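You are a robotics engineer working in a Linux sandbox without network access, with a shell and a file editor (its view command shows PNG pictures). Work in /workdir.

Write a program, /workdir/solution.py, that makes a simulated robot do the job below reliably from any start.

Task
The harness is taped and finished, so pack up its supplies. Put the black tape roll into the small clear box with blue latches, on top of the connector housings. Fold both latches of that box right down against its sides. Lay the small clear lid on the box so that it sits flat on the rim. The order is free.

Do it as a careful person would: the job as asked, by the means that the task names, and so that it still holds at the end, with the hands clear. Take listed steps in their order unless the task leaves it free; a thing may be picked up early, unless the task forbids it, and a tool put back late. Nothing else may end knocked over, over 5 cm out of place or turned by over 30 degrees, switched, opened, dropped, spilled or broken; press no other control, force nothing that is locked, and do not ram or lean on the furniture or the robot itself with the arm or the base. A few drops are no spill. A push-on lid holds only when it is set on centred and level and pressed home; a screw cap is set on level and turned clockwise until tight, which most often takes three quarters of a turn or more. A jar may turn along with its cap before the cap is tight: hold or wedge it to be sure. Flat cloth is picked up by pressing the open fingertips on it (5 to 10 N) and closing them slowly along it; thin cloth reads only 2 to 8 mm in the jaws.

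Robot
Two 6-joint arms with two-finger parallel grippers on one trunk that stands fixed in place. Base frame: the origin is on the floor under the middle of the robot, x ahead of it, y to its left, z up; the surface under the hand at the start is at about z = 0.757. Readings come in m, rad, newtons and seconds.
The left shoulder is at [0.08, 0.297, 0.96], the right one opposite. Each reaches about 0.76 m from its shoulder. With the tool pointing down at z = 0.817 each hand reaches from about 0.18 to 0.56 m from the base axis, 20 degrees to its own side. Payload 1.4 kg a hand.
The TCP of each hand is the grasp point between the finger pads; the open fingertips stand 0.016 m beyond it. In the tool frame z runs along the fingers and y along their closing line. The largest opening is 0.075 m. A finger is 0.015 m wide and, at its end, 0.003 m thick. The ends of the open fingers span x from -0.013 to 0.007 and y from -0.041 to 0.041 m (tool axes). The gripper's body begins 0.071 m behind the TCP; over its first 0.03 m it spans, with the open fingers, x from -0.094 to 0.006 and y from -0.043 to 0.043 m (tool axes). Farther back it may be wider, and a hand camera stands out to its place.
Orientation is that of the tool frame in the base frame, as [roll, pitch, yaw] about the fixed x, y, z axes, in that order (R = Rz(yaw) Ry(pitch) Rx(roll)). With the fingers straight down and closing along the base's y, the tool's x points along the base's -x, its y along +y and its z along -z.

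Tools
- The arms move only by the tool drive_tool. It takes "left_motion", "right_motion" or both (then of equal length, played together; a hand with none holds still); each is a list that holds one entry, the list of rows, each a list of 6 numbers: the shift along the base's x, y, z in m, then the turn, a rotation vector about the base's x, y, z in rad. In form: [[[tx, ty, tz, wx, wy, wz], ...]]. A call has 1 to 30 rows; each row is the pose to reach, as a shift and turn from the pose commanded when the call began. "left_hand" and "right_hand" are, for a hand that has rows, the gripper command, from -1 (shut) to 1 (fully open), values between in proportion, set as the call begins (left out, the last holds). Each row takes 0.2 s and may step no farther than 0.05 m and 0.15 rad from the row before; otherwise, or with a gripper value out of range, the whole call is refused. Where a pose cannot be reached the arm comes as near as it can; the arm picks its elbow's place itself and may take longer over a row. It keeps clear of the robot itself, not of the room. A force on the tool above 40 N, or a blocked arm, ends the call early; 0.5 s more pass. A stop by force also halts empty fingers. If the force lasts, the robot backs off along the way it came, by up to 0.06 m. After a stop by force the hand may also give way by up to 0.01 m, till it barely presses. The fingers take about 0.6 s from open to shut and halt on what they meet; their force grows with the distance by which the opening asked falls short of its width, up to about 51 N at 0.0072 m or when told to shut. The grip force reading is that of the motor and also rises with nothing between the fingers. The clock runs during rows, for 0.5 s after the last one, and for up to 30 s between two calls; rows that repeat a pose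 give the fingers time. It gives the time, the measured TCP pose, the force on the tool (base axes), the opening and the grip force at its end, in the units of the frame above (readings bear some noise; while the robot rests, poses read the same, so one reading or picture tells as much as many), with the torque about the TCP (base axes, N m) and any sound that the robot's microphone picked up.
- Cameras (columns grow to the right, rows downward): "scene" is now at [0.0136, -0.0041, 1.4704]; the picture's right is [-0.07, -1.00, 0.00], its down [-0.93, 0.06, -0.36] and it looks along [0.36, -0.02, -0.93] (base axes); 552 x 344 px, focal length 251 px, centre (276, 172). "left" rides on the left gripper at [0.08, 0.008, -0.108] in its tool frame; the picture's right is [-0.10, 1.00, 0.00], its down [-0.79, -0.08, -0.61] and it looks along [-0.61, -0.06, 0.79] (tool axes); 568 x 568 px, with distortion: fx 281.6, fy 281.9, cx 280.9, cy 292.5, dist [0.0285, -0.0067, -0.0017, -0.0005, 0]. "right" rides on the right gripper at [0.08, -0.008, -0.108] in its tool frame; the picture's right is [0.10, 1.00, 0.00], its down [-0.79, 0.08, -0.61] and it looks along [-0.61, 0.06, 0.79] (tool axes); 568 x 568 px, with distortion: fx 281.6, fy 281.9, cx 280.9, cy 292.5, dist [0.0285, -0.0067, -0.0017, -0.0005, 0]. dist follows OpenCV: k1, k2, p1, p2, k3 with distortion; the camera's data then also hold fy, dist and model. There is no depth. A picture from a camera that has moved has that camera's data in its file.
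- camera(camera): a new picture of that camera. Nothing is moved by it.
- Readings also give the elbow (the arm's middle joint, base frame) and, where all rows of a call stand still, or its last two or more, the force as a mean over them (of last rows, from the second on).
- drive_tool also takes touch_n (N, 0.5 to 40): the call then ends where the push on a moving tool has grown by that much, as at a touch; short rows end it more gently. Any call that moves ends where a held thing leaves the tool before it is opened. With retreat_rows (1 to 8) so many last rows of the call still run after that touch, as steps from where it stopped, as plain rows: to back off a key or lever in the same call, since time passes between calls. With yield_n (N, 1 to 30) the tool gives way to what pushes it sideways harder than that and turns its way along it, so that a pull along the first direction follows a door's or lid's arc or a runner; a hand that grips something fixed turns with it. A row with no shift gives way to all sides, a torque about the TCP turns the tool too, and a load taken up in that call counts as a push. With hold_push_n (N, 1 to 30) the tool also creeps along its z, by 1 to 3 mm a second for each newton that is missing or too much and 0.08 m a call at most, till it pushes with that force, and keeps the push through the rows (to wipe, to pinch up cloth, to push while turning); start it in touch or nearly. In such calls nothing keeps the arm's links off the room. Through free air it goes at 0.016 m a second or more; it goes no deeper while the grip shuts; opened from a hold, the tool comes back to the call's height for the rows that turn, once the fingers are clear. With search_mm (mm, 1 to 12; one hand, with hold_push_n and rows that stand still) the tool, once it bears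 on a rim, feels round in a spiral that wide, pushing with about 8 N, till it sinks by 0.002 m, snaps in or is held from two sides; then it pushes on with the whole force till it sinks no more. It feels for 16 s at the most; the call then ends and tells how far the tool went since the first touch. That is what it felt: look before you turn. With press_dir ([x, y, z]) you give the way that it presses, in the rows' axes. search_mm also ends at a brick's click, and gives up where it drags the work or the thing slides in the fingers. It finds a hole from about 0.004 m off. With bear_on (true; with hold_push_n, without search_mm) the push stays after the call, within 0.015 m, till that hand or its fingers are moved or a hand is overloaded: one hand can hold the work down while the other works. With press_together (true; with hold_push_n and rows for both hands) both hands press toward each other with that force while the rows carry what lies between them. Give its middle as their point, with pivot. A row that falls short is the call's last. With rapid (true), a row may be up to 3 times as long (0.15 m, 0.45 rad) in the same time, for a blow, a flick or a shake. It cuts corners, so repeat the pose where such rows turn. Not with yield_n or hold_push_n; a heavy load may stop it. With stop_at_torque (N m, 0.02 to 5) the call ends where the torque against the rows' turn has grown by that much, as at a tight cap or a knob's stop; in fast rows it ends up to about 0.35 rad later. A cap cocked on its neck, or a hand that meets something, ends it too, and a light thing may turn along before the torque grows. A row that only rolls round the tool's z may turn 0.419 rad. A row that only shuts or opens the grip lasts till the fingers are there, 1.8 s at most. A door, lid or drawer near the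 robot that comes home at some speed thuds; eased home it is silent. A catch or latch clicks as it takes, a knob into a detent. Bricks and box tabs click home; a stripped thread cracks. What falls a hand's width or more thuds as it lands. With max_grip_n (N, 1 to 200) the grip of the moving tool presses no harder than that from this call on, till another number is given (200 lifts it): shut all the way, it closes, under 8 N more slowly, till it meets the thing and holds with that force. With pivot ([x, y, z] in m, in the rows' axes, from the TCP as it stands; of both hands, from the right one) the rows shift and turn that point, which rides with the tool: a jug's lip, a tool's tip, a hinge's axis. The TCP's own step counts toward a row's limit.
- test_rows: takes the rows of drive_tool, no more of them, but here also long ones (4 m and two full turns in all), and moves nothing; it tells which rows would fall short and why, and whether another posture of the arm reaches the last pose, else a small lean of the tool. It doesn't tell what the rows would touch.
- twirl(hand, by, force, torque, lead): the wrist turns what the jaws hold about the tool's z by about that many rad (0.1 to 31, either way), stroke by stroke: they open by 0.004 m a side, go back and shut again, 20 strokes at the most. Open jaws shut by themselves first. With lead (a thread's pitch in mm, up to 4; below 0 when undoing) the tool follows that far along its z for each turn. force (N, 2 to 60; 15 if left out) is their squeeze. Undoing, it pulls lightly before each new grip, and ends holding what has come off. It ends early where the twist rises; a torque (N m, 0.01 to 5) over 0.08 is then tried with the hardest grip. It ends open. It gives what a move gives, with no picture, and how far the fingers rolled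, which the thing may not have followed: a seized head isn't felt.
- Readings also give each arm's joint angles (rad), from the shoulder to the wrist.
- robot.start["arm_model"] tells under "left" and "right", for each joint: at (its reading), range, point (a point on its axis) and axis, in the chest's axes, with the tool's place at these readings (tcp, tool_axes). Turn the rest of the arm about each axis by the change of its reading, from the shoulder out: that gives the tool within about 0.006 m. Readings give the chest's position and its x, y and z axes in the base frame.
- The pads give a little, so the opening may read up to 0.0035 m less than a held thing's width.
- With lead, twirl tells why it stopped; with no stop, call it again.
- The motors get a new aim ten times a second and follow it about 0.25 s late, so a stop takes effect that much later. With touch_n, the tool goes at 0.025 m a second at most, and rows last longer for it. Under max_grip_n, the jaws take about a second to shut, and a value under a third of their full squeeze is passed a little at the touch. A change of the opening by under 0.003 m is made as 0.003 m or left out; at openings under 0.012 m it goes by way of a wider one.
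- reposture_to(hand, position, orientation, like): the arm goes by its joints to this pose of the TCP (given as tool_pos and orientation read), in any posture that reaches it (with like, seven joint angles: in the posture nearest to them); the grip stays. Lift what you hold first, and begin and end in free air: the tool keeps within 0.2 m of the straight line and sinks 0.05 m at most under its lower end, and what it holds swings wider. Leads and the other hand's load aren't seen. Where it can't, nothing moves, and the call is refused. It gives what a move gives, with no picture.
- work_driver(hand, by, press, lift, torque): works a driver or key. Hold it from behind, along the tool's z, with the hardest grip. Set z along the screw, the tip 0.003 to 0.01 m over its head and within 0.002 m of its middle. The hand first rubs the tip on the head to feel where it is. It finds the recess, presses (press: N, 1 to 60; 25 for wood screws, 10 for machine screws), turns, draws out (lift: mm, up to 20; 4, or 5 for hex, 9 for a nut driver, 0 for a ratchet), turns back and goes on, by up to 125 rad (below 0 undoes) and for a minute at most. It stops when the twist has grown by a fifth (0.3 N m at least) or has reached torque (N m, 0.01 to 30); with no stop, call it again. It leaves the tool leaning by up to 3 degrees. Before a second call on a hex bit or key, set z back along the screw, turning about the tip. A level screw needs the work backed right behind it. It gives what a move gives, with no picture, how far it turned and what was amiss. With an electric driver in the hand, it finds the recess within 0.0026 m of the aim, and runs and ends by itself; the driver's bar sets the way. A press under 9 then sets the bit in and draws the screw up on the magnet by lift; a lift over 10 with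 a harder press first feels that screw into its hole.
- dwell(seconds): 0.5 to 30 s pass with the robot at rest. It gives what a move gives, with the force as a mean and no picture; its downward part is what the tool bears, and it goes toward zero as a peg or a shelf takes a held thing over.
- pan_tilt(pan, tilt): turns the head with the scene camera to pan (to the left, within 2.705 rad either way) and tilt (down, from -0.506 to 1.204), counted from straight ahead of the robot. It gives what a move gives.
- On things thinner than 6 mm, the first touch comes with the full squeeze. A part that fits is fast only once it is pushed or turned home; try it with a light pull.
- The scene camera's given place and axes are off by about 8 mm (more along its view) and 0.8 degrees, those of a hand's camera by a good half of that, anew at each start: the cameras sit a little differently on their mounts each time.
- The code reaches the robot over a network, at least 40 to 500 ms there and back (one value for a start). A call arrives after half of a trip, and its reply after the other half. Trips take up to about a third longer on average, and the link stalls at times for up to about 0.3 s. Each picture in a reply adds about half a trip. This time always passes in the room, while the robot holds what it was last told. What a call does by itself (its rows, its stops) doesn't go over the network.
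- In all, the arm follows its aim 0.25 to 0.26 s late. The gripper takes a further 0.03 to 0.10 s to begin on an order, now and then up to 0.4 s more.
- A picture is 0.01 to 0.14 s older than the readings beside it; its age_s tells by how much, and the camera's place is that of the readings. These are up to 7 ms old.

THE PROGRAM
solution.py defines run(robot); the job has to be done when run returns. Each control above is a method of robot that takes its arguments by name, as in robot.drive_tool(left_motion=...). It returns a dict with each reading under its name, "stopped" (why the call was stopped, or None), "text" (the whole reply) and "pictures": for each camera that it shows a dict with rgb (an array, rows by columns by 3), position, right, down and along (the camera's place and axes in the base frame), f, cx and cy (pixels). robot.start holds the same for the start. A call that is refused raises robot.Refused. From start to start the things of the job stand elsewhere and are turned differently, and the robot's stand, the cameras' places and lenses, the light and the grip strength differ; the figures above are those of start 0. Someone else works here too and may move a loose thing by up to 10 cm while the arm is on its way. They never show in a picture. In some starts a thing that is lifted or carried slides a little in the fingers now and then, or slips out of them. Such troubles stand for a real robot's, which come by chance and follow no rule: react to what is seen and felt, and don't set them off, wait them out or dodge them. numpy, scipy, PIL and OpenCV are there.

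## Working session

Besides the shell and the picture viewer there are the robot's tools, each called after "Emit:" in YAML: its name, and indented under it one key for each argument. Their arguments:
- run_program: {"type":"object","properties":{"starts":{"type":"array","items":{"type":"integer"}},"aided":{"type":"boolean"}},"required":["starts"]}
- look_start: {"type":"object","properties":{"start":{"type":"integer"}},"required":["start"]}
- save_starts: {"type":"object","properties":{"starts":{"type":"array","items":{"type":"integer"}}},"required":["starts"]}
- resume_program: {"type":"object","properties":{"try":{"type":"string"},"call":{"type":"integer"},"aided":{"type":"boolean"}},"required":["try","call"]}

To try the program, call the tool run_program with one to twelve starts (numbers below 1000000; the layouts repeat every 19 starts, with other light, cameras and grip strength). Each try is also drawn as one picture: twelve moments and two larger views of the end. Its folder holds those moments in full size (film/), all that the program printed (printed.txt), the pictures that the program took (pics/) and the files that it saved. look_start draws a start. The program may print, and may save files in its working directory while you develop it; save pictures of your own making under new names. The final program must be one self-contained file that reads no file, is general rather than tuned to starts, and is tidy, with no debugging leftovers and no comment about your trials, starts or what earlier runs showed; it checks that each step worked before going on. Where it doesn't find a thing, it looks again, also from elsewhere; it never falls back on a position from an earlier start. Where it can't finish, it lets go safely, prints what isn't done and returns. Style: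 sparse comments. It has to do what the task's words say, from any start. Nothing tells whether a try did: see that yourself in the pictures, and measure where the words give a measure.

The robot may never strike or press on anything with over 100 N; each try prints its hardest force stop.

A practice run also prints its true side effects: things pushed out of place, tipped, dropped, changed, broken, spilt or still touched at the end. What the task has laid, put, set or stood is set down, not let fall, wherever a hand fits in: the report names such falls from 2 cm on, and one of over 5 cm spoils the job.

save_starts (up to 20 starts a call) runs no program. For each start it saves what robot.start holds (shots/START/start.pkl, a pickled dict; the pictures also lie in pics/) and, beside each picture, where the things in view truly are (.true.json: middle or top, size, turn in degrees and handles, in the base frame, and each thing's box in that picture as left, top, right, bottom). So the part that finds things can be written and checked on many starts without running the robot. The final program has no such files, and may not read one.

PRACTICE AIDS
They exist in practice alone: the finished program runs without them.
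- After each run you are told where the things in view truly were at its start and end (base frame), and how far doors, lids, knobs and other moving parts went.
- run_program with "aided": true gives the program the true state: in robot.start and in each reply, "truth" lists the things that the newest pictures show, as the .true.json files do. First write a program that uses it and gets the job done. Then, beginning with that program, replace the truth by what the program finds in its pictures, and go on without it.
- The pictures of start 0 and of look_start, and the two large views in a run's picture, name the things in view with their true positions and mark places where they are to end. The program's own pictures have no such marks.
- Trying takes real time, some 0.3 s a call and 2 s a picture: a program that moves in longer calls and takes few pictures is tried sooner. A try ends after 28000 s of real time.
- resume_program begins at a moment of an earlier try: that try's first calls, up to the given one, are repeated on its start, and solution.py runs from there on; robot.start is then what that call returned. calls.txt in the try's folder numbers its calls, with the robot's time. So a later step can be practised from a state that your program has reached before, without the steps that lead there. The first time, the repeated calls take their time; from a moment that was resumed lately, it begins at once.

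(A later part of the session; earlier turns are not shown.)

```bash
cd /workdir && cat src/f_box.py src/g_things.py
```

```text
# ---------------------------------------------------------------- finding the box

BOX_HALF = np.array([0.0575, 0.075])  # across the latches and along them, at the rim
BOX_HEIGHT, BOX_WALL, BOX_DRAFT, HOUSINGS = 0.055, 0.0025, 0.085, 0.014
HINGE_OUT, HINGE_UP, LATCH_HALF = 0.064, 0.049, 0.0418
LATCH_SECTION = np.array([[3, -1.5], [-1.5, -1.5], [-8, 24], [-7.5, 25.5], [1.6, 24.5]]) / 1000  # upright: out, up
BLUE = (0.045, 0.14)


def table_colour(view):
    if "white" not in view.cache:
        free = view.free()
        uv = np.round(view.project(grid(WORK_AREA, 0.3, 0.008))).reshape(-1, 2).astype(int)
        u, v = uv[((uv >= 0) & (uv < free.shape[::-1])).all(1)].T
        colours = view.rgb[v, u][free[v, u]].astype(float)
        colours = colours[(colours[:, 1] < 1.25 * colours[:, [0, 2]].min(1)) & (colours[:, 2] < 1.7 * colours[:, 0])]
        colours = colours if len(colours) > 20 else np.full((1, 3), 140.0)
        view.cache["white"] = np.median(colours[colours.sum(1) >= np.percentile(colours.sum(1), 40)], axis=0)
    return view.cache["white"]


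def relative(view):
    return view.rgb / table_colour(view)


def blueness(view):
    c = cv2.GaussianBlur(relative(view), (0, 0), 0.7)
    return np.clip((c[..., 2] - c[..., :2].max(-1)) / np.maximum(c[..., 2] + 0.1, 0.7), 0, 0.4)


def level_crossings(image, value):
    """Sub-pixel points at which an image passes a value."""
    points = []
    for a, b, step in ((image[:-1], image[1:], [0, 1]), (image[:, :-1], image[:, 1:], [1, 0])):
        rows, cols = np.nonzero((a - value) * (b - value) < 0)
        share = (value - a[rows, cols]) / (b[rows, cols] - a[rows, cols])
        points.append(np.c_[cols, rows] + share[:, None] * step)
    return np.concatenate(points)


def outside_hull(view, corners, xy):
    """Distance in pixels from image points to the outline of a convex body, negative inside."""
    local = (corners - view.t) @ view.R
    flat = local[:, :2] / np.maximum(local[:, 2:], 0.02)
    hull = flat[cv2.convexHull(flat.astype(np.float32), returnPoints=False).ravel()]
    edges = np.roll(hull, -1, 0) - hull
    normals = unit(np.c_[edges[:, 1], -edges[:, 0]])
    return (xy @ normals.T - (hull * normals).sum(1)).max(1) * view.f[0]


def best_match(pattern, step, turns):
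    """Score, offset from the middle and turn at which every image of pattern(x, y) fits its kernel best."""
    flat = grid(np.zeros(3), 0.11, step)
    best = (-np.inf,)
    for turn in turns:
        local = flat @ rot(turn * Z)
        scores = np.min([cv2.filter2D(image.astype(np.float32), -1, kernel.astype(np.float32),
                                      borderType=cv2.BORDER_CONSTANT)
                         for image, kernel in pattern(local[..., 0], local[..., 1])], axis=0)
        cell = np.unravel_index(scores.argmax(), scores.shape)
        best = max(best, (scores[cell], *((np.array(cell) - len(scores) // 2) * step), turn))
    return best[0], np.array([best[1], best[2], 0]), best[3]


def versus(inside, outside):
    return inside / inside.sum() - outside / outside.sum()


class Box:
    """The box: the middle of its foot, its turn and size, and how far each latch is folded from upright."""

    def __init__(self, centre, yaw, scale=1.0, folded=(0.0, 0.0)):
        self.centre, self.yaw, self.scale, self.folded = centre, yaw, scale, np.array(folded, float)

    def out(self, side):
        return level(self.yaw + side * np.pi)

    def rim(self):
        return self.centre + self.scale * BOX_HEIGHT * Z

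    def hinge(self, side):
        return self.centre + self.scale * (HINGE_OUT * self.out(side) + HINGE_UP * Z)

    def latch(self, side):
        out = self.out(side)
        along = np.cross(Z, out)
        section = LATCH_SECTION @ [out, Z] @ rot(self.folded[side] * along).T
        return self.hinge(side) + self.scale * np.r_[section + LATCH_HALF * along, section - LATCH_HALF * along]

    def wall(self, k):
        """Middle, axes and half sizes of a wall: 0 and 2 bear the latches, 1 and 3 are the short ones."""
        out = level(self.yaw + k * np.pi / 2)
        along = np.cross(Z, out)
        axes = rot(BOX_DRAFT * along) @ np.c_[out, along, Z]
        top = self.centre + self.scale * ((BOX_HALF[k % 2] - BOX_WALL / 2) * out + BOX_HEIGHT * Z)
        half = self.scale * np.array([BOX_WALL / 2, BOX_HALF[1 - k % 2], BOX_HEIGHT / 2])
        return top - half[2] * axes[:, 2], axes, half

    def latch_block(self, side):
        out = self.out(side)
        along = np.cross(Z, out)
        axes = rot(self.folded[side] * along) @ np.c_[out, along, Z]
        return block(self.hinge(side) + axes @ [-0.003, 0, 0.012], axes, [0.005, LATCH_HALF, 0.0135])

    def obstacle(self):
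        return block(self.centre, rot(self.yaw * Z), self.scale * np.r_[BOX_HALF + [0.008, 0], BOX_HEIGHT])

    def blocks(self):
        """The four walls, the two latches and the housings."""
        housings = block(self.centre, rot(self.yaw * Z), np.r_[BOX_HALF - 0.005, HOUSINGS])
        return [block(*self.wall(k)) for k in range(4)] + [self.latch_block(0), self.latch_block(1), housings]

    def covered(self, view, side, margin=0):
        """Blueness of the pixels inside a latch's outline."""
        blue = view.layer(blueness)
        mask = np.zeros(blue.shape, np.uint8)
        fill_hull(mask, view.project(self.latch(side)))
        values = blue[cv2.dilate(mask, np.ones((2 * margin + 1,) * 2)) > 0]
        return values[np.isfinite(values)]

    def edge_level(self, view, side):
        """Blueness at a latch's edge, which is lower where it is seen through clear plastic."""
        return np.clip(0.45 * np.percentile(np.r_[0, self.covered(view, side, 10)], 85), *BLUE)

    def agreement(self, views, side):
        """How well a latch's outline covers blue and nothing else, and how many of its pixels are seen."""
        score, seen = 0, 1
        for view in views:
            behind_wall = self.folded[side] > 1.8 and (view.t - self.hinge(side)) @ self.out(side) < -0.015
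            weight = 0 if behind_wall else 1
            values = self.covered(view, side) / self.edge_level(view, side) - 1
            score, seen = score + np.clip(values, -weight, 1).sum(), seen + weight * len(values)
        return score, seen

    def fits(self, views):
        score, seen = np.transpose([self.agreement(views, side) for side in (0, 1)])
        return score.sum() > 100 + 0.15 * seen.sum() and (score > -100 - 0.2 * seen).all()

    def with_fold(self, side, fold):
        return Box(self.centre, self.yaw, self.scale, np.where(np.arange(2) == side, fold, self.folded))

    def refined(self, views, spread, gates=(30, 12, 5, 3)):
        """The box fitted to the blue outlines. spread: how far x, y, z, turn, size and the two folds may be off."""
        def box(x):
            return Box(x[:3], x[3], x[4], x[5:])

        def misses(x, outlines):
            latches = [box(x).latch(side) for side in (0, 1)]
            return [outside_hull(view, latches[side], xy) for view, side, xy in outlines]

        x = prior = np.r_[self.centre, self.yaw, self.scale, self.folded]
        spread = np.array(spread)
        outlines = [(view, side, level_crossings(view.layer(blueness), self.edge_level(view, side)))
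                    for view in views for side in (0, 1)]
        outlines = [(view, side, view.normalised(uv[::2])) for view, side, uv in outlines if len(uv)]
        for gate in gates:
            near = [(view, side, xy[np.abs(miss) < gate]) for (view, side, xy), miss in zip(outlines, misses(x, outlines))]
            near = [outline for outline in near if len(outline[2]) > 8]

            def residuals(x):
                miss = np.concatenate([np.zeros(0)] + misses(x, near)) / (gate / 5)
                return np.r_[0.3 * miss / (1 + miss ** 2) ** 0.25, (x - prior) / spread]

            x = optimize.least_squares(residuals, x, x_scale=spread, max_nfev=10).x
        return box(x)


def spot_box(views, table, folded=(0.0, 0.0)):
    """Rough place of the box, or None."""
    middle = np.r_[WORK_AREA[:2], table]
    places = [Box(np.zeros(3), 0, 1, folded).latch(side).mean(0) for side in (0, 1)]
    blues = [blend(views, blueness, grid(middle + place[2] * Z, 0.36, 0.003))[0] for place in places]

    def latches(x, y):
        for place, blue in zip(places, blues):
            bar = (np.abs(x - place[0]) < 0.005) & (np.abs(y) < 0.04)
            yield blue, versus(bar, (np.abs(x - place[0]) < 0.045) & (np.abs(y) < 0.065) & ~bar)

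    score, offset, yaw = best_match(latches, 0.003, np.arange(0, np.pi * (1 + (np.ptp(folded) > 0.3)), 0.06))
    return Box(middle + offset, yaw, 1, folded) if score > 0.06 else None


def find_box(views, table, expected):
    """The box where it is expected or, failing that, wherever it stands and however its latches are; or None."""
    folds = [(0, 0), (0, 1.3), (0, np.pi), (1.3, np.pi), (np.pi, np.pi)]
    if expected:
        box = expected.refined(views, [0.005, 0.005, 0.0005, 0.05, 0.001, 0.03, 0.03])
        if box.fits(views):
            return box
        folds.insert(0, expected.folded)
    found = []
    for folded in folds:
        if box := spot_box(views, table, folded):
            found.append(box.refined(views, [0.01, 0.01, 0.003, 0.1, 0.01, 0.3, 0.3]))
            if min(np.divide(*found[-1].agreement(views, side)) for side in (0, 1)) > 0.5:
                break
    return max((box for box in found if box.fits(views)), default=None,
               key=lambda box: sum(box.agreement(views, side)[0] for side in (0, 1)))


# ---------------------------------------------------------------- finding the tape, the lid and what is in the way

TAPE_RADIUS, TAPE_HEIGHT, CORE_RADIUS = 0.03, 0.0185, 0.018
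LID_HALF, LID_HEIGHT, LID_RIB = np.array([0.0605, 0.078]), 0.02, 0.005
TESTER_HEIGHT = 0.085


def climb(score, start, steps):
    """The arguments near start at which a score is highest."""
    simplex = np.r_[[np.zeros(len(steps))], np.eye(len(steps))]
    best = optimize.minimize(lambda x: -score(start + x * steps), simplex[0], method="Nelder-Mead",
                             options=dict(initial_simplex=simplex, xatol=0.03, fatol=1e-4, maxfev=80 * len(steps)))
    return start + best.x * steps


def contrast(views, measure, probes):
    """Mean excess of a layer at some points over others, row by row. probes(view) gives the two sets of points."""
    total = weight = 0
    for view in views:
        more, less = probes(view)
        excess = view.sample(measure, more) - view.sample(measure, less)
        near = np.linalg.norm(more[0, 0] - view.t) ** -2
        total, weight = total + near * np.nansum(excess, 1), weight + near * np.isfinite(excess).sum(1)
    return total / (weight + 0.1 * np.mean(weight) + 1e-9)


def tan(view):
    c = relative(view)
    return np.clip((c[..., 0] - c[..., 2]) + 0.3 * (c[..., 1] - 0.4), -0.1, 0.5)


def darkness(view):
    return np.clip(0.9 - relative(view).max(2), 0, 0.4)


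class Tape:
    """The roll, lying flat: the middle of its top face, and its size."""

    def __init__(self, top, scale=1.0):
        self.top, self.scale = top, scale

    def obstacle(self):
        def distance(points):
            return np.maximum(np.linalg.norm((points - self.top)[..., :2], axis=-1) - TAPE_RADIUS * self.scale,
                              points[..., 2] - self.top[2])

        return distance

    def balls(self):
        middles = [self.top - 0.009 * Z + 0.021 * self.scale * level(k * np.pi / 5) for k in range(10)]
        return np.c_[middles, np.full(10, 0.014)]

    def agreement(self, views):
        """How clearly the card core stands out from the tape round it."""
        ring = np.array([level(angle) for angle in np.linspace(0, 2 * np.pi, 48, endpoint=False)])
        core = self.scale * CORE_RADIUS
        more = self.top + np.array([-0.0006, 0.0006])[:, None, None] * ring + core * ring
        less = self.top + np.array([-0.0035, 0.0035])[:, None, None] * ring + core * ring
        return contrast(views, tan, lambda view: (more, less)).mean()

    def refined(self, views, steps=(0.002, 0.002, 0.002, 0.03)):
        x = climb(lambda x: Tape(x[:3], x[3]).agreement(views), np.r_[self.top, self.scale], np.array(steps))
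        return Tape(x[:3], x[3])


def spot_tape(views, middle, reach):
    """Rough place of the roll with its top at the height of middle, or None."""
    points = grid(middle, reach, 0.002)
    card, dark = blend(views, tan, points)[0], blend(views, darkness, points)[0]

    def roll(x, y):
        r = np.hypot(x, y)[35:-35, 35:-35]
        wound = (r > 0.023) & (r < 0.029)
        yield card, versus(np.abs(r - CORE_RADIUS) < 0.0025, wound)
        yield dark, 0.5 * wound / wound.sum()

    score, offset, _ = best_match(roll, 0.002, [0])
    return Tape(middle + offset) if score > 0.08 else None


def find_tape(views, table, box, expected):
    """The roll where it is expected, in the box or on the table; or None."""
    if expected and (tape := expected.refined(views, (0.002, 0.002, 0.001, 0))).agreement(views) > 0.05:
        return tape
    places = (box.centre + (HOUSINGS + TAPE_HEIGHT) * Z, 0.07), (np.r_[0.53, -0.1, table + TAPE_HEIGHT], 0.4)
    found = [tape.refined(views) for place in places if (tape := spot_tape(views, *place))]
    return max((tape for tape in found if tape.agreement(views) > 0.06), default=None,
               key=lambda tape: tape.agreement(views))


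def tint(view):
    """The faint yellow of clear plastic over the table; NaN where something else is behind it."""
    c = np.log(relative(view) + 0.05)
    red, green, blue = np.moveaxis(cv2.blur(c, (5, 5)), 2, 0)
    plain = (np.abs(red - green) < 0.06) & (np.abs((red + green) / 2 - blue - 0.05) < 0.13) & (green > -0.6)
    return np.where(plain, np.clip(c[..., :2].mean(2) - c[..., 2], -0.1, 0.2), np.nan)


class Lid:
    """The lid: the middle of its underside and its axes, the first across its long sides."""

    def __init__(self, centre, axes, on_box=False):
        self.centre, self.axes, self.on_box = centre, axes, on_box

    def out(self, k):
        return self.axes @ level(k * np.pi / 2)

    def obstacle(self):
        return block(self.centre + LID_HEIGHT / 2 * self.axes[:, 2], self.axes, np.r_[LID_HALF, LID_HEIGHT / 2])

    def balls(self):
        places = np.array(list(itertools.product(np.linspace(-1, 1, 5), np.linspace(-1, 1, 6), [1])))
        middles = self.centre + places * np.r_[LID_HALF - 0.008, LID_HEIGHT / 2] @ self.axes.T
        return np.c_[middles, np.full(len(places), 0.014)]

    def agreement(self, views):
        """How clearly the tint ends at the outline of each side. On the box, only the far sides stand out."""
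        outs, up = np.array([self.out(k) for k in range(4)]), self.axes[:, 2]
        middles = self.centre + np.tile(LID_HALF, 2)[:, None] * outs
        along = np.roll(middles, 1, 0)[:, None] - self.centre
        edges = np.repeat(middles[:, None] + np.linspace(-0.7, 0.7, 60)[:, None] * along, 3, axis=1)
        depth = np.tile([0.0005, 0.0015, 0.003], 60)[:, None] * outs[:, None]

        def probes(view):
            far = ((view.t - middles) * outs).sum(1) < 0
            outline = edges + np.where(far, LID_HEIGHT, np.nan if self.on_box else 0)[:, None, None] * up
            return outline - depth, outline + depth

        return contrast(views, tint, probes)

    def fits(self, views):
        return self.agreement(views).reshape(2, 2).max(0).min() > 0.006

    def moved(self, x):
        return Lid(self.centre + x[:3], rot(x[3:]) @ self.axes, self.on_box)

    def refined(self, views, steps=(0.003, 0.003, 0, 0, 0, 0.03)):
        return self.moved(climb(lambda x: self.moved(x).agreement(views).mean(), np.zeros(6), np.array(steps)))


def spot_lid(views, middle, reach, others):
    """Rough place of the lid with its underside at the height of middle, or None."""
    points = grid(middle + 0.01 * Z, reach, 0.003)
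    yellow, count = blend(views, tint, points)
    seen = (count > 0) & (np.min([distance(points) for distance in others], axis=0) > 0.003)
    around = [cv2.GaussianBlur(image.astype(float), (0, 0), 3) for image in (yellow * seen, seen)]
    detail = np.clip(yellow - around[0] / np.maximum(around[1], 1e-3), -0.015, 0.015) * seen

    def corners(x, y):
        def side(across, along, half):
            beyond, beside = across - half[0], np.abs(along) < 0.8 * half[1]
            return versus(beside & (np.abs(beyond + 0.004) < 0.004), beside & (np.abs(beyond - 0.009) < 0.005))

        for a, b in itertools.product((1, -1), repeat=2):
            yield detail, side(a * x, y, LID_HALF) + side(b * y, x, LID_HALF[::-1])

    score, offset, yaw = best_match(corners, 0.003, np.arange(0, np.pi, 0.05))
    return Lid(middle + offset, rot(yaw * Z)) if score > 0.01 else None


def spot_lid_on_box(views, box):
    offsets, best = np.arange(-0.036, 0.037, 0.002), (-np.inf, None)
    for turn in np.arange(-0.36, 0.37, 0.04):
        axes = rot((box.yaw + turn) * Z)
        scores = np.array([Lid(box.rim() + axes @ [d, d, 0], axes, True).agreement(views) for d in offsets])
        scores = scores[:, :2] + scores[:, 2:] - 0.15 * np.abs(offsets)[:, None]
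        if scores.max(0).sum() > best[0]:
            best = scores.max(0).sum(), Lid(box.rim() + axes[:, :2] @ offsets[scores.argmax(0)], axes, True)
    return best[1]


def find_lid(views, table, box, others, expected):
    """The lid on the table or on the box, or None."""
    searches = [lambda: spot_lid(views, np.r_[0.45, -0.05, table], 0.4, others + [box.obstacle()]),
                lambda: spot_lid_on_box(views, box)]
    for search in searches[::-1 if expected and expected.on_box else 1]:
        if (lid := search()) and (lid := lid.refined(views)).fits(views):
            return lid
    return None


def slate(view):
    """Pixels of the dark blue-grey of the tester's case."""
    red, green, blue = np.moveaxis(cv2.GaussianBlur(relative(view), (0, 0), 1.5), 2, 0)
    return (blue < 0.6) & (blue > 1.14 * red) & (green < 1.08 * blue) & (green > 0.75 * blue)


def find_tester(views, table, known):
    """The tester as an obstacle: the hull of the sides that face the robot, where nothing known stands."""
    step, reach, middle = 0.004, 0.44, np.r_[WORK_AREA[:2] + [0.25, -0.1], table]
    points = grid(middle + 0.005 * Z, reach, step)
    free = np.min([distance(points) for distance in known], axis=0) > 0.003
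    sides = ndimage.binary_opening((blend(views, slate, points)[0] > 0.55) & free, np.ones((4, 4)))
    labels = ndimage.label(ndimage.binary_dilation(sides, iterations=6))[0] * sides
    taken = np.zeros(sides.shape, np.uint8)
    if sides.any():
        fill_hull(taken, np.argwhere(labels == np.bincount(labels[sides]).argmax())[:, ::-1])
    field = ndimage.distance_transform_edt((taken == 0) | ~free) * step if sides.any() else np.ones(sides.shape)

    def distance(points):
        cells = np.nan_to_num((points[..., :2] - middle[:2] + reach) / step)
        beside = ndimage.map_coordinates(field, np.moveaxis(cells, -1, 0), order=1, cval=1.0)
        above = points[..., 2] - table - TESTER_HEIGHT
        return np.where(above > 0, np.hypot(beside, above), np.where(beside > 0, beside, above))

    return distance
```

```bash
cd /workdir && cat src/d_view.py dev/x_common.py dev/x12.py dev/build.sh dev/load.py
```

```text
# ---------------------------------------------------------------- pictures

class View:
    """One picture with its camera. A hand camera's pose is corrected by its arm's errors."""

    def __init__(self, picture, arms, arm=None, load=()):
        self.rgb = np.ascontiguousarray(picture["rgb"])
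        self.f = np.array([picture["f"], picture.get("fy", picture["f"])], float)
        self.centre = np.array([picture["cx"], picture["cy"]], float) - 0.5
        self.dist = np.array(picture.get("dist", np.zeros(5)), float)
        self.read_t = np.array(picture["position"], float)
        self.read_R = square_up(np.c_[picture["right"], picture["down"], picture["along"]])
        self.postures = [(a.chain, a.q, a.width) for a in arms]
        self.chain, self.load = arm and arm.chain, load
        if arm:
            self.q, self.slack, self.tool_pose, self.width = arm.q, arm.slack, arm.read, arm.width
        self.t, self.R = self.predicted()[:2]
        self.cache = {}

    def mounted(self):
        e = self.chain.error
        return self.read_t + self.tool_pose[1] @ e[MOUNT_SHIFT], self.read_R @ rot(e[MOUNT_TURN])

    def predicted(self):
        """The camera's pose by the arm's errors, and its derivative (turn, shift) by them."""
        if self.chain is None:
            return self.read_t, self.read_R, None
        t, R, points, axes = self.chain.carry(self.q, self.slack, *self.mounted())
        joint = np.r_[axes.T, np.cross(axes, t - points).T]
        J = np.zeros((6, len(ERROR_MEAN)))
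        J[:, OFFSET], J[:, SAG], J[:, PLAY] = joint, joint * self.chain.gravity(self.q), joint * self.slack
        J[:3, MOUNT_TURN], J[3:, MOUNT_SHIFT], J[3:, FOOT_SHIFT] = R, self.tool_pose[1], np.eye(3)
        return t, R, J

    def pixels(self, local):
        """Pixels of points in the camera's frame; far outside the picture for what it cannot see."""
        depth = np.maximum(local[..., 2], 1e-3)
        x, y = local[..., 0] / depth, local[..., 1] / depth
        r2 = np.minimum(x * x + y * y, 4.0)
        k1, k2, p1, p2, k3 = self.dist
        radial = 1 + r2 * (k1 + r2 * (k2 + r2 * k3))
        u = x * radial + 2 * p1 * x * y + p2 * (r2 + 2 * x * x)
        v = y * radial + 2 * p2 * x * y + p1 * (r2 + 2 * y * y)
        uv = np.stack([u, v], -1) * self.f + self.centre
        return np.where((r2 < 4.0)[..., None] & (local[..., 2:] > 0.01), uv, -1e4)

    def project(self, points):
        return self.pixels((np.asarray(points) - self.t) @ self.R)

    def project_tool(self, points):
        """Pixels of points given in the frame of the camera's own tool."""
        (p, R), (t, axes) = self.tool_pose, self.mounted()
        return self.pixels((p + points @ R.T - t) @ axes)

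    def normalised(self, uv):
        K = np.array([[self.f[0], 0, self.centre[0]], [0, self.f[1], self.centre[1]], [0, 0, 1]])
        return cv2.undistortPoints(np.asarray(uv, float).reshape(-1, 1, 2), K, self.dist).reshape(-1, 2)

    def rays(self, uv):
        xy = self.normalised(uv)
        return unit(np.c_[xy, np.ones(len(xy))] @ self.R.T)

    def on_plane(self, uv, z):
        rays = self.rays(uv)
        return self.t + rays * ((z - self.t[2]) / np.minimum(rays[:, 2], -1e-3))[:, None]

    def free(self, margin=4):
        """Mask of the pixels that the robot does not hide."""
        hidden = np.zeros(self.rgb.shape[:2], np.uint8)
        if self.chain:
            for side in (-1, 1):
                sections = [[[x, side * (self.width / 2 + y), z] for x in (edge, 0.006) for y in (0, t)]
                            for z, edge, t in np.r_[FINGER, [[-0.07, -0.092, 0.024]]]]
                for pair in zip(sections, sections[1:]):
                    fill_hull(hidden, self.project_tool(np.concatenate(pair)))
            rail = itertools.product((-0.094, 0.007), (-0.042, 0.042), (-0.064, -0.11))
            fill_hull(hidden, self.project_tool(np.array(list(rail))))
            hidden[-60:] = 1
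            for ball in self.load:
                fill_hull(hidden, self.project_tool(ball[:3] + ball[3] * BALL))
        for chain, q, width in self.postures:
            centres, radii = arm_balls(chain, q, width)
            first = len(radii) - UPPER_ARM if chain is self.chain else 0
            for centre, radius in zip(centres[first:], radii[first:]):
                fill_hull(hidden, self.project(centre + (radius + 0.004) * BALL))
        return cv2.dilate(hidden, cv2.getStructuringElement(cv2.MORPH_ELLIPSE, (2 * margin + 1,) * 2)) == 0

    def layer(self, measure):
        """An image made by measure(view), NaN where the robot is in the way."""
        if measure not in self.cache:
            if "free" not in self.cache:
                self.cache["free"] = self.free()
            self.cache[measure] = measure(self).astype(np.float32)
            self.cache[measure][~self.cache["free"]] = np.nan
        return self.cache[measure]

    def sample(self, measure, points):
        """Values of a layer at a two-dimensional array of points; NaN where they are not seen."""
        uv = self.project(points).astype(np.float32)
        return cv2.remap(self.layer(measure), uv, None, cv2.INTER_LINEAR, borderValue=(np.nan,) * 4)


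BALL = unit([v for v in itertools.product((-1, 0, 1), repeat=3) if any(v)])


def fill_hull(image, pixels):
    pixels = pixels[pixels[:, 0] > -5000]
    if len(pixels) > 2:
        cv2.fillConvexPoly(image, cv2.convexHull(np.round(pixels).astype(np.int32)), 1)


def grid(centre, reach, step):
    """A level square of points about a centre, indexed by x then y."""
    steps = np.arange(-round(reach / step), round(reach / step) + 1) * step
    return centre + steps[:, None, None] * X + steps[:, None] * Y


def blend(views, measure, points):
    """Mean of a layer over the views that see each point, near ones counting more, and how many do."""
    total = weight = count = 0
    for view in views:
        values = view.sample(measure, points)
        seen = np.isfinite(values)
        near = (view.t[2] - points[..., 2]) / np.linalg.norm(points - view.t, axis=-1) ** 3
        near = near.reshape(near.shape + (1,) * (values.ndim - 2)) * seen
        total, weight, count = total + np.nan_to_num(values) * near, weight + near, count + seen
    return total / np.maximum(weight, 1e-9), count


# ---- dev helpers
import pickle, time, os
np.set_printoptions(precision=4, suppress=True, linewidth=170)
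TRUTH = {}
_call = Rig.call
def _logged(self, control, **a):
    r = _call(self, control, **a)
    for t in r.get('truth', []) or []:
        TRUTH[t['name']] = t
    self.last = r
    self.ncalls = getattr(self, 'ncalls', 0) + 1
    if r.get('stopped'): print('   STOPPED', control, r['stopped'])
    for l in r.get('text', '').split('\n'):
        if l.strip() and not l.startswith(('left_', 'right_', 'time', 'chest', 'head pan', 'left joints allow', 'right joints allow')) and control != 'camera': print('   TEXT', self.ncalls, l[:260])
    return r
Rig.call = _logged
def seed_truth(robot):
    for t in robot.start.get('truth', []) or []: TRUTH[t['name']] = t
def tr(*ns):
    return ' | '.join(k[:11] + ' ' + ' '.join(str(t[f]) for f in (('now',) if 'now' in t else ('centre', 'yaw', 'tilt', 'foot_top_z')) if f in t) for n in ns for k, t in TRUTH.items() if n in k)
def save_state(rig, name, **extra):
    pickle.dump(dict(arms=[(a.chain.error, a.aim, a.slack) for a in rig.arms], model=MODEL[0], truth=TRUTH, **extra), open(name, 'wb'))
MODEL = [None]
def load_state(robot, name):
    D = pickle.load(open(name, 'rb'))
    for k, v in D['model'].items(): robot.start.setdefault(k, v)
    rig = Rig(robot)
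    for a, (e, aim, s) in zip(rig.arms, D['arms']): a.chain.error, a.aim, a.slack = np.r_[e, np.zeros(len(ERROR_MEAN) - len(e))], aim, s
    TRUTH.update(D['truth']); MODEL[0] = D['model']
    return rig, D
def _nm(c): return None if c is None else ('left' if c.points[0][1] > 0 else 'right')
def dump_views(views):
    return [dict(v.__dict__, chain=_nm(v.chain), cache={}, postures=[(_nm(c), q, w) for c, q, w in v.postures]) for v in views]
def undump_views(L, chains):
    out = []
    for d in L:
        v = View.__new__(View); v.load = (); v.__dict__.update(d); v.chain = chains.get(d['chain']); v.cache = {}
        if 'postures' in d: v.postures = [(chains[c], q, w) for c, q, w in d['postures']]
        else: v.postures = [(c, v.q if c is v.chain else c.solve(np.array([0.2, 0.5 * sg, 1.0]), tool(0.5 * sg)), 0.075) for c, sg in zip(chains.values(), (1, -1))]
        out.append(v)
    return out
def resume(robot):
    """Job at the end of the saved survey of this start."""
    S = robot.__dict__.get('S', -1)
    if S < 0:
        T = {t['name']: t for t in robot.start['truth']}
        c = np.array(T['small parts box']['centre'])
        S = min(range(19), key=lambda s: np.linalg.norm(np.array(CENTRES[s]) - c[:2]))
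    rig, D = load_state(robot, f'/workdir/cal/{S}.pkl')
    for a in rig.arms:
        if a.astray(): a.aim = a.read
    job = Job(robot); job.rig, job.arms, job.table = rig, rig.arms, D['table']
    job.views = undump_views(D['views'], {a.name: a.chain for a in rig.arms})[:-1]
    job.survey = lambda: setattr(job, 'surveyed', job.views) or job.views
    global LOG
    L, LOG = LOG, lambda *a: None
    job.observe(); LOG = L
    b = TRUTH['small parts box']; OFF[:] = job.box.centre - np.r_[b['centre'][:2], b['foot_top_z'][0]]
    TABLE0[0] = b['foot_top_z'][0]
    print('start', S)
    return job
OFF = np.zeros(3)
QUIET = [False]
def true_folds(box):
    L = [TRUTH[n + ' latch of the small parts box'] for n in ('left', 'right')]
    if (np.array(L[0]['pivot']) - L[1]['pivot']) @ box.out(0) < 0: L = L[::-1]
    return np.array([180 - l['now'] for l in L])
def box_err(box):
    b = TRUTH['small parts box']
    return 'err %.0f %.0f %.1f' % (*(box.centre - OFF - b['centre'])[:2] * 1e3, np.degrees(wrap(box.yaw - np.radians(b['yaw']), np.pi)))
def rel(name):
    b, t = TRUTH['small parts box'], TRUTH[name]
    d = (np.array(t['centre']) - b['centre']) @ rot(np.radians(b['yaw']) * Z) * 1e3
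    return '%s %.0f %.0f z %.0f yaw %.0f tilt %s' % (name[-4:], d[0], d[1], 1e3 * (t['centre'][2] - TABLE0[0]), wrap(t['yaw'] - b['yaw'], 180), t['tilt'])
TABLE0 = [0]
SEEN = []
def keep(label, view, job):
    import copy
    SEEN.append((label, dump_views([view])[0], copy.deepcopy({k: v for k, v in TRUTH.items() if 'housing' not in k}), {k: copy.deepcopy(getattr(job, k).__dict__) for k in ('box', 'tape', 'lid') if getattr(job, k)}))
def LOG(label, job, a=None, b=None):
    if isinstance(a, View): keep(label, a, job)
    t = TRUTH['small parts box']
    if label == 'observe':
        n = job.nobs = getattr(job, 'nobs', -1) + 1
        if not TABLE0[0] and b:
            OFF[:] = b.centre - np.r_[t['centre'][:2], t['foot_top_z'][0]]; TABLE0[0] = t['foot_top_z'][0]
        for v in a: keep('obs', v, job)
        if b: print('obs%d %d %s folds %.0f %.0f true %.0f %.0f agree %s box %.0f %.0f %.0f' % (n, len(a), box_err(b), *np.degrees(b.folded), *true_folds(b), ' '.join('%.2f' % np.divide(*b.agreement(a, s)) for s in (0, 1)), *np.array(t['centre'][:2]) * 1e3, t['yaw']))
        else: snapshot(job, 'obs%d' % n)
        return
    if label == 'observed':
        c = np.array(TRUTH['insulating tape']['centre']) + OFF; T = TRUTH['small box lid']; d = np.array(T['centre']) + OFF
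        print('  tape', job.tape and '%s %.2f' % (((job.tape.top - c) * 1e3).round(), job.tape.agreement(a)), 'lid', job.lid and '%s %.1f %s' % (((job.lid.centre - d) * 1e3).round(), np.degrees(wrap(heading(job.lid.axes[:, 0]) - np.radians(T['yaw']), np.pi)), (job.lid.agreement(a) * 1e3).round()), '| true', rel('insulating tape'), rel('small box lid'))
        snapshot(job, 'obs%d' % job.nobs)
        return
    if label == 'check':
        print('chk %s folds %.0f %.0f true %.0f %.0f agree %s box %.0f %.0f %.0f' % (box_err(b), *np.degrees(b.folded), *true_folds(b), ' '.join('%d/%d' % b.agreement([a], s) for s in (0, 1)), *np.array(t['centre'][:2]) * 1e3, t['yaw']))
        return
    if label == 'tape':
        c = np.array(TRUTH['insulating tape']['centre']) + OFF
        print('tape', *[x and (((x.top - c) * 1e3).round(), round(float(x.agreement([a])), 3)) for x in (b, job.tape)], rel('insulating tape'))
        return
    if label == 'lid':
        T = TRUTH['small box lid']; c = np.array(T['centre']) + OFF
        print('lid', *[x and (((x.centre - c) * 1e3).round(), round(float(np.degrees(wrap(heading(x.axes[:, 0]) - np.radians(T['yaw']), np.pi / 2))), 1), (x.agreement([a]) * 1e3).round()) for x in (b, job.lid)])
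        return
    if QUIET[0] and label.split()[0] in ('press', 'pinched', 'took', 'held', 'tilted'):
        print(label[6:] + ';' if label[1] == 'r' else '%s %s w %.1f;' % (label, a.name[0], a.width * 1e3), end=' '); return
    keep(label, a.look(True), job); t = TRUTH['small parts box']
    s = ''
    if b is not None:
        p, R = a.pose; d = (p + R @ TIP - job.box.hinge(b)) * 1e3
        s = 'tip %.0f %.0f folds %s' % (d @ job.box.out(b), d[2], true_folds(job.box).round())
    elif label in ('grasped', 'lowered', 'over', 'hooked', 'drawn', 'home', 'released'):
        s = 'tipz %.1f ' % (1e3 * (a.tip[2] - job.table)) + rel('small box lid' if job.packed else 'insulating tape')
    print('%-8s %s %s w %.1f F %s | box %s %s tilt %s' % (label, a.name[0], s, a.width * 1e3, a.force.round(), t['centre'][:2], t['yaw'], t['tilt']))
def snapshot(job, name):
    d = {k: (type(v).__name__, v.__dict__) if isinstance(v, (Box, Tape, Lid)) else v for k, v in job.__dict__.items() if k in ('box', 'home', 'tape', 'lid', 'table', 'packed')}
    save_state(job.rig, name + '.pkl', job=d, off=OFF, table0=TABLE0[0], S=getattr(job, 'S', None), tester=job.tester and [c.cell_contents for c in job.tester.__closure__])
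    if SEEN: pickle.dump(SEEN, open(name + '_seen.pkl', 'wb')); SEEN.clear()
    print('SNAPSHOT', name, 'after', job.rig.ncalls, 'calls')
def restore(robot, path):
    rig, D = load_state(robot, path)
    job = Job(robot); job.rig, job.arms = rig, rig.arms
    for k, v in D['job'].items():
        if isinstance(v, tuple):
            o = globals()[v[0]].__new__(globals()[v[0]]); o.__dict__.update(v[1]); v = o
        setattr(job, k, v)
    job.tester = find_tester([], job.table, [slab(0)])
    for c, v in zip(job.tester.__closure__, D['tester']): c.cell_contents = v
    job.surveyed = [None]; job.nobs = 10
    OFF[:] = D['off']; TABLE0[0] = D['table0']
    return job
CENTRES = [[0.461, 0.145], [0.495, 0.202], [0.495, 0.106], [0.545, 0.105], [0.507, 0.088], [0.528, 0.022], [0.508, -0.075], [0.582, -0.033], [0.567, 0.039], [0.505, 0.004], [0.448, 0.125], [0.446, 0.063], [0.529, 0.042], [0.5, 0.105], [0.578, 0.053], [0.519, 0.046], [0.492, 0.118], [0.477, 0.028], [0.514, -0.105]]


def run(robot):
    import io, contextlib
    seed_truth(robot); MODEL[0] = {k: robot.start[k] for k in ('arm_model', 'chest position')}; QUIET[0] = True
    job = Job(robot)
    with open('log.txt', 'w') as log, contextlib.redirect_stdout(log):
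        job.work()
    print([l.strip() for l in open('log.txt') if 'Setback' in l], [u[0] for u in job.undone()], rel('small box lid'))
#!/bin/bash
# dev/build.sh xN : experiment build
cd /workdir; cat src/[a-z]_*.py dev/x_common.py dev/$1.py > solution.py; python3 -c "import ast;ast.parse(open('solution.py').read())"
import sys,pickle,glob,time
exec(''.join(open(f).read() for f in sorted(glob.glob('/workdir/src/[a-z]_*.py')))+open('/workdir/dev/x_common.py').read())
sys.path.insert(0,'/workdir/dev');from mont import mont
np.set_printoptions(precision=1,suppress=True,linewidth=190)
def load_run(f):
    D=pickle.load(open(f,'rb'));ch={h:Chain(D['model']['arm_model'][h],np.array(D['model']['chest position'])) for h in HANDS}
    for h,a in zip(HANDS,D['arms']):ch[h].error=np.r_[a[0],np.zeros(len(ERROR_MEAN)-len(a[0]))]
    return D,ch,undump_views(D['views'],ch)
def bgr(v): return cv2.cvtColor(v.rgb if hasattr(v,'rgb') else v,cv2.COLOR_RGB2BGR)
def load_cal(s):
    D,ch,V=load_run(f'/workdir/cal/{s}.pkl');b=Box(None,0);b.__dict__.update(D['box']);return D,ch,V[:-1],V[-1],b
def topview(views,centre,reach,step,gain=170):
    im,cnt=blend(views,relative,grid(centre,reach,step));return np.ascontiguousarray(np.clip(im*gain,0,255).astype(np.uint8)[::-1,::-1,::-1])
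def toppx(p,centre,reach,step):
    n=round(reach/step);return (int(round(n-(p[1]-centre[1])/step)),int(round(n-(p[0]-centre[0])/step)))
def true_place(D,box,name):
    T=D['truth'];b=T['small parts box'];off=box.centre-np.r_[b['centre'][:2],b['foot_top_z'][0]]
    t=T[name];return np.r_[t['centre'][:2]+off[:2],D['table']],t
def crop(v,p,r=60,k=2.5):
    u,w=v.project(p);
    if not(0<u<v.rgb.shape[1] and 0<w<v.rgb.shape[0]):return None
    M=np.array([[k,0,k*(r-u)],[0,k,k*(r-w)]]);return cv2.warpAffine(bgr(v),M,(int(2*r*k),)*2,flags=cv2.INTER_CUBIC)
def load_seen(run,*names):
    out=[]
    for n in names:
        if not os.path.exists(f'/workdir/runs/{run}/{n}_seen.pkl'): continue
        D=pickle.load(open(f'/workdir/runs/{run}/{n}.pkl','rb'));ch={h:Chain(D['model']['arm_model'][h],np.array(D['model']['chest position'])) for h in HANDS}
        for h,a in zip(HANDS,D['arms']):ch[h].error=a[0]
        for label,v,T,S in pickle.load(open(f'/workdir/runs/{run}/{n}_seen.pkl','rb')):
            O={}
            for k,c in (('box',Box),('tape',Tape),('lid',Lid)):
                if k in S: O[k]=c.__new__(c);O[k].on_box=False;O[k].__dict__.update(S[k])
            out.append((label,undump_views([v],ch)[0],T,O,D))
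    return out
def true_lid(T,box):
    b,t=T['small parts box'],T['small box lid'];c=np.array(t['centre'])-[0,0,0.01]-np.r_[b['centre'][:2],b['foot_top_z'][0]]+box.centre
    return Lid(c,rot(np.radians(t['yaw'])*Z))
def draw_lid(im,v,l,col):
    for h in (0,LID_HEIGHT):
        P=l.centre+np.array([[1,1,1],[-1,1,1],[-1,-1,1],[1,-1,1]])*np.r_[LID_HALF,h]@l.axes.T
        cv2.polylines(im,[np.round(v.project(P)*8).astype(np.int32)],True,col,1,cv2.LINE_AA,3)
```

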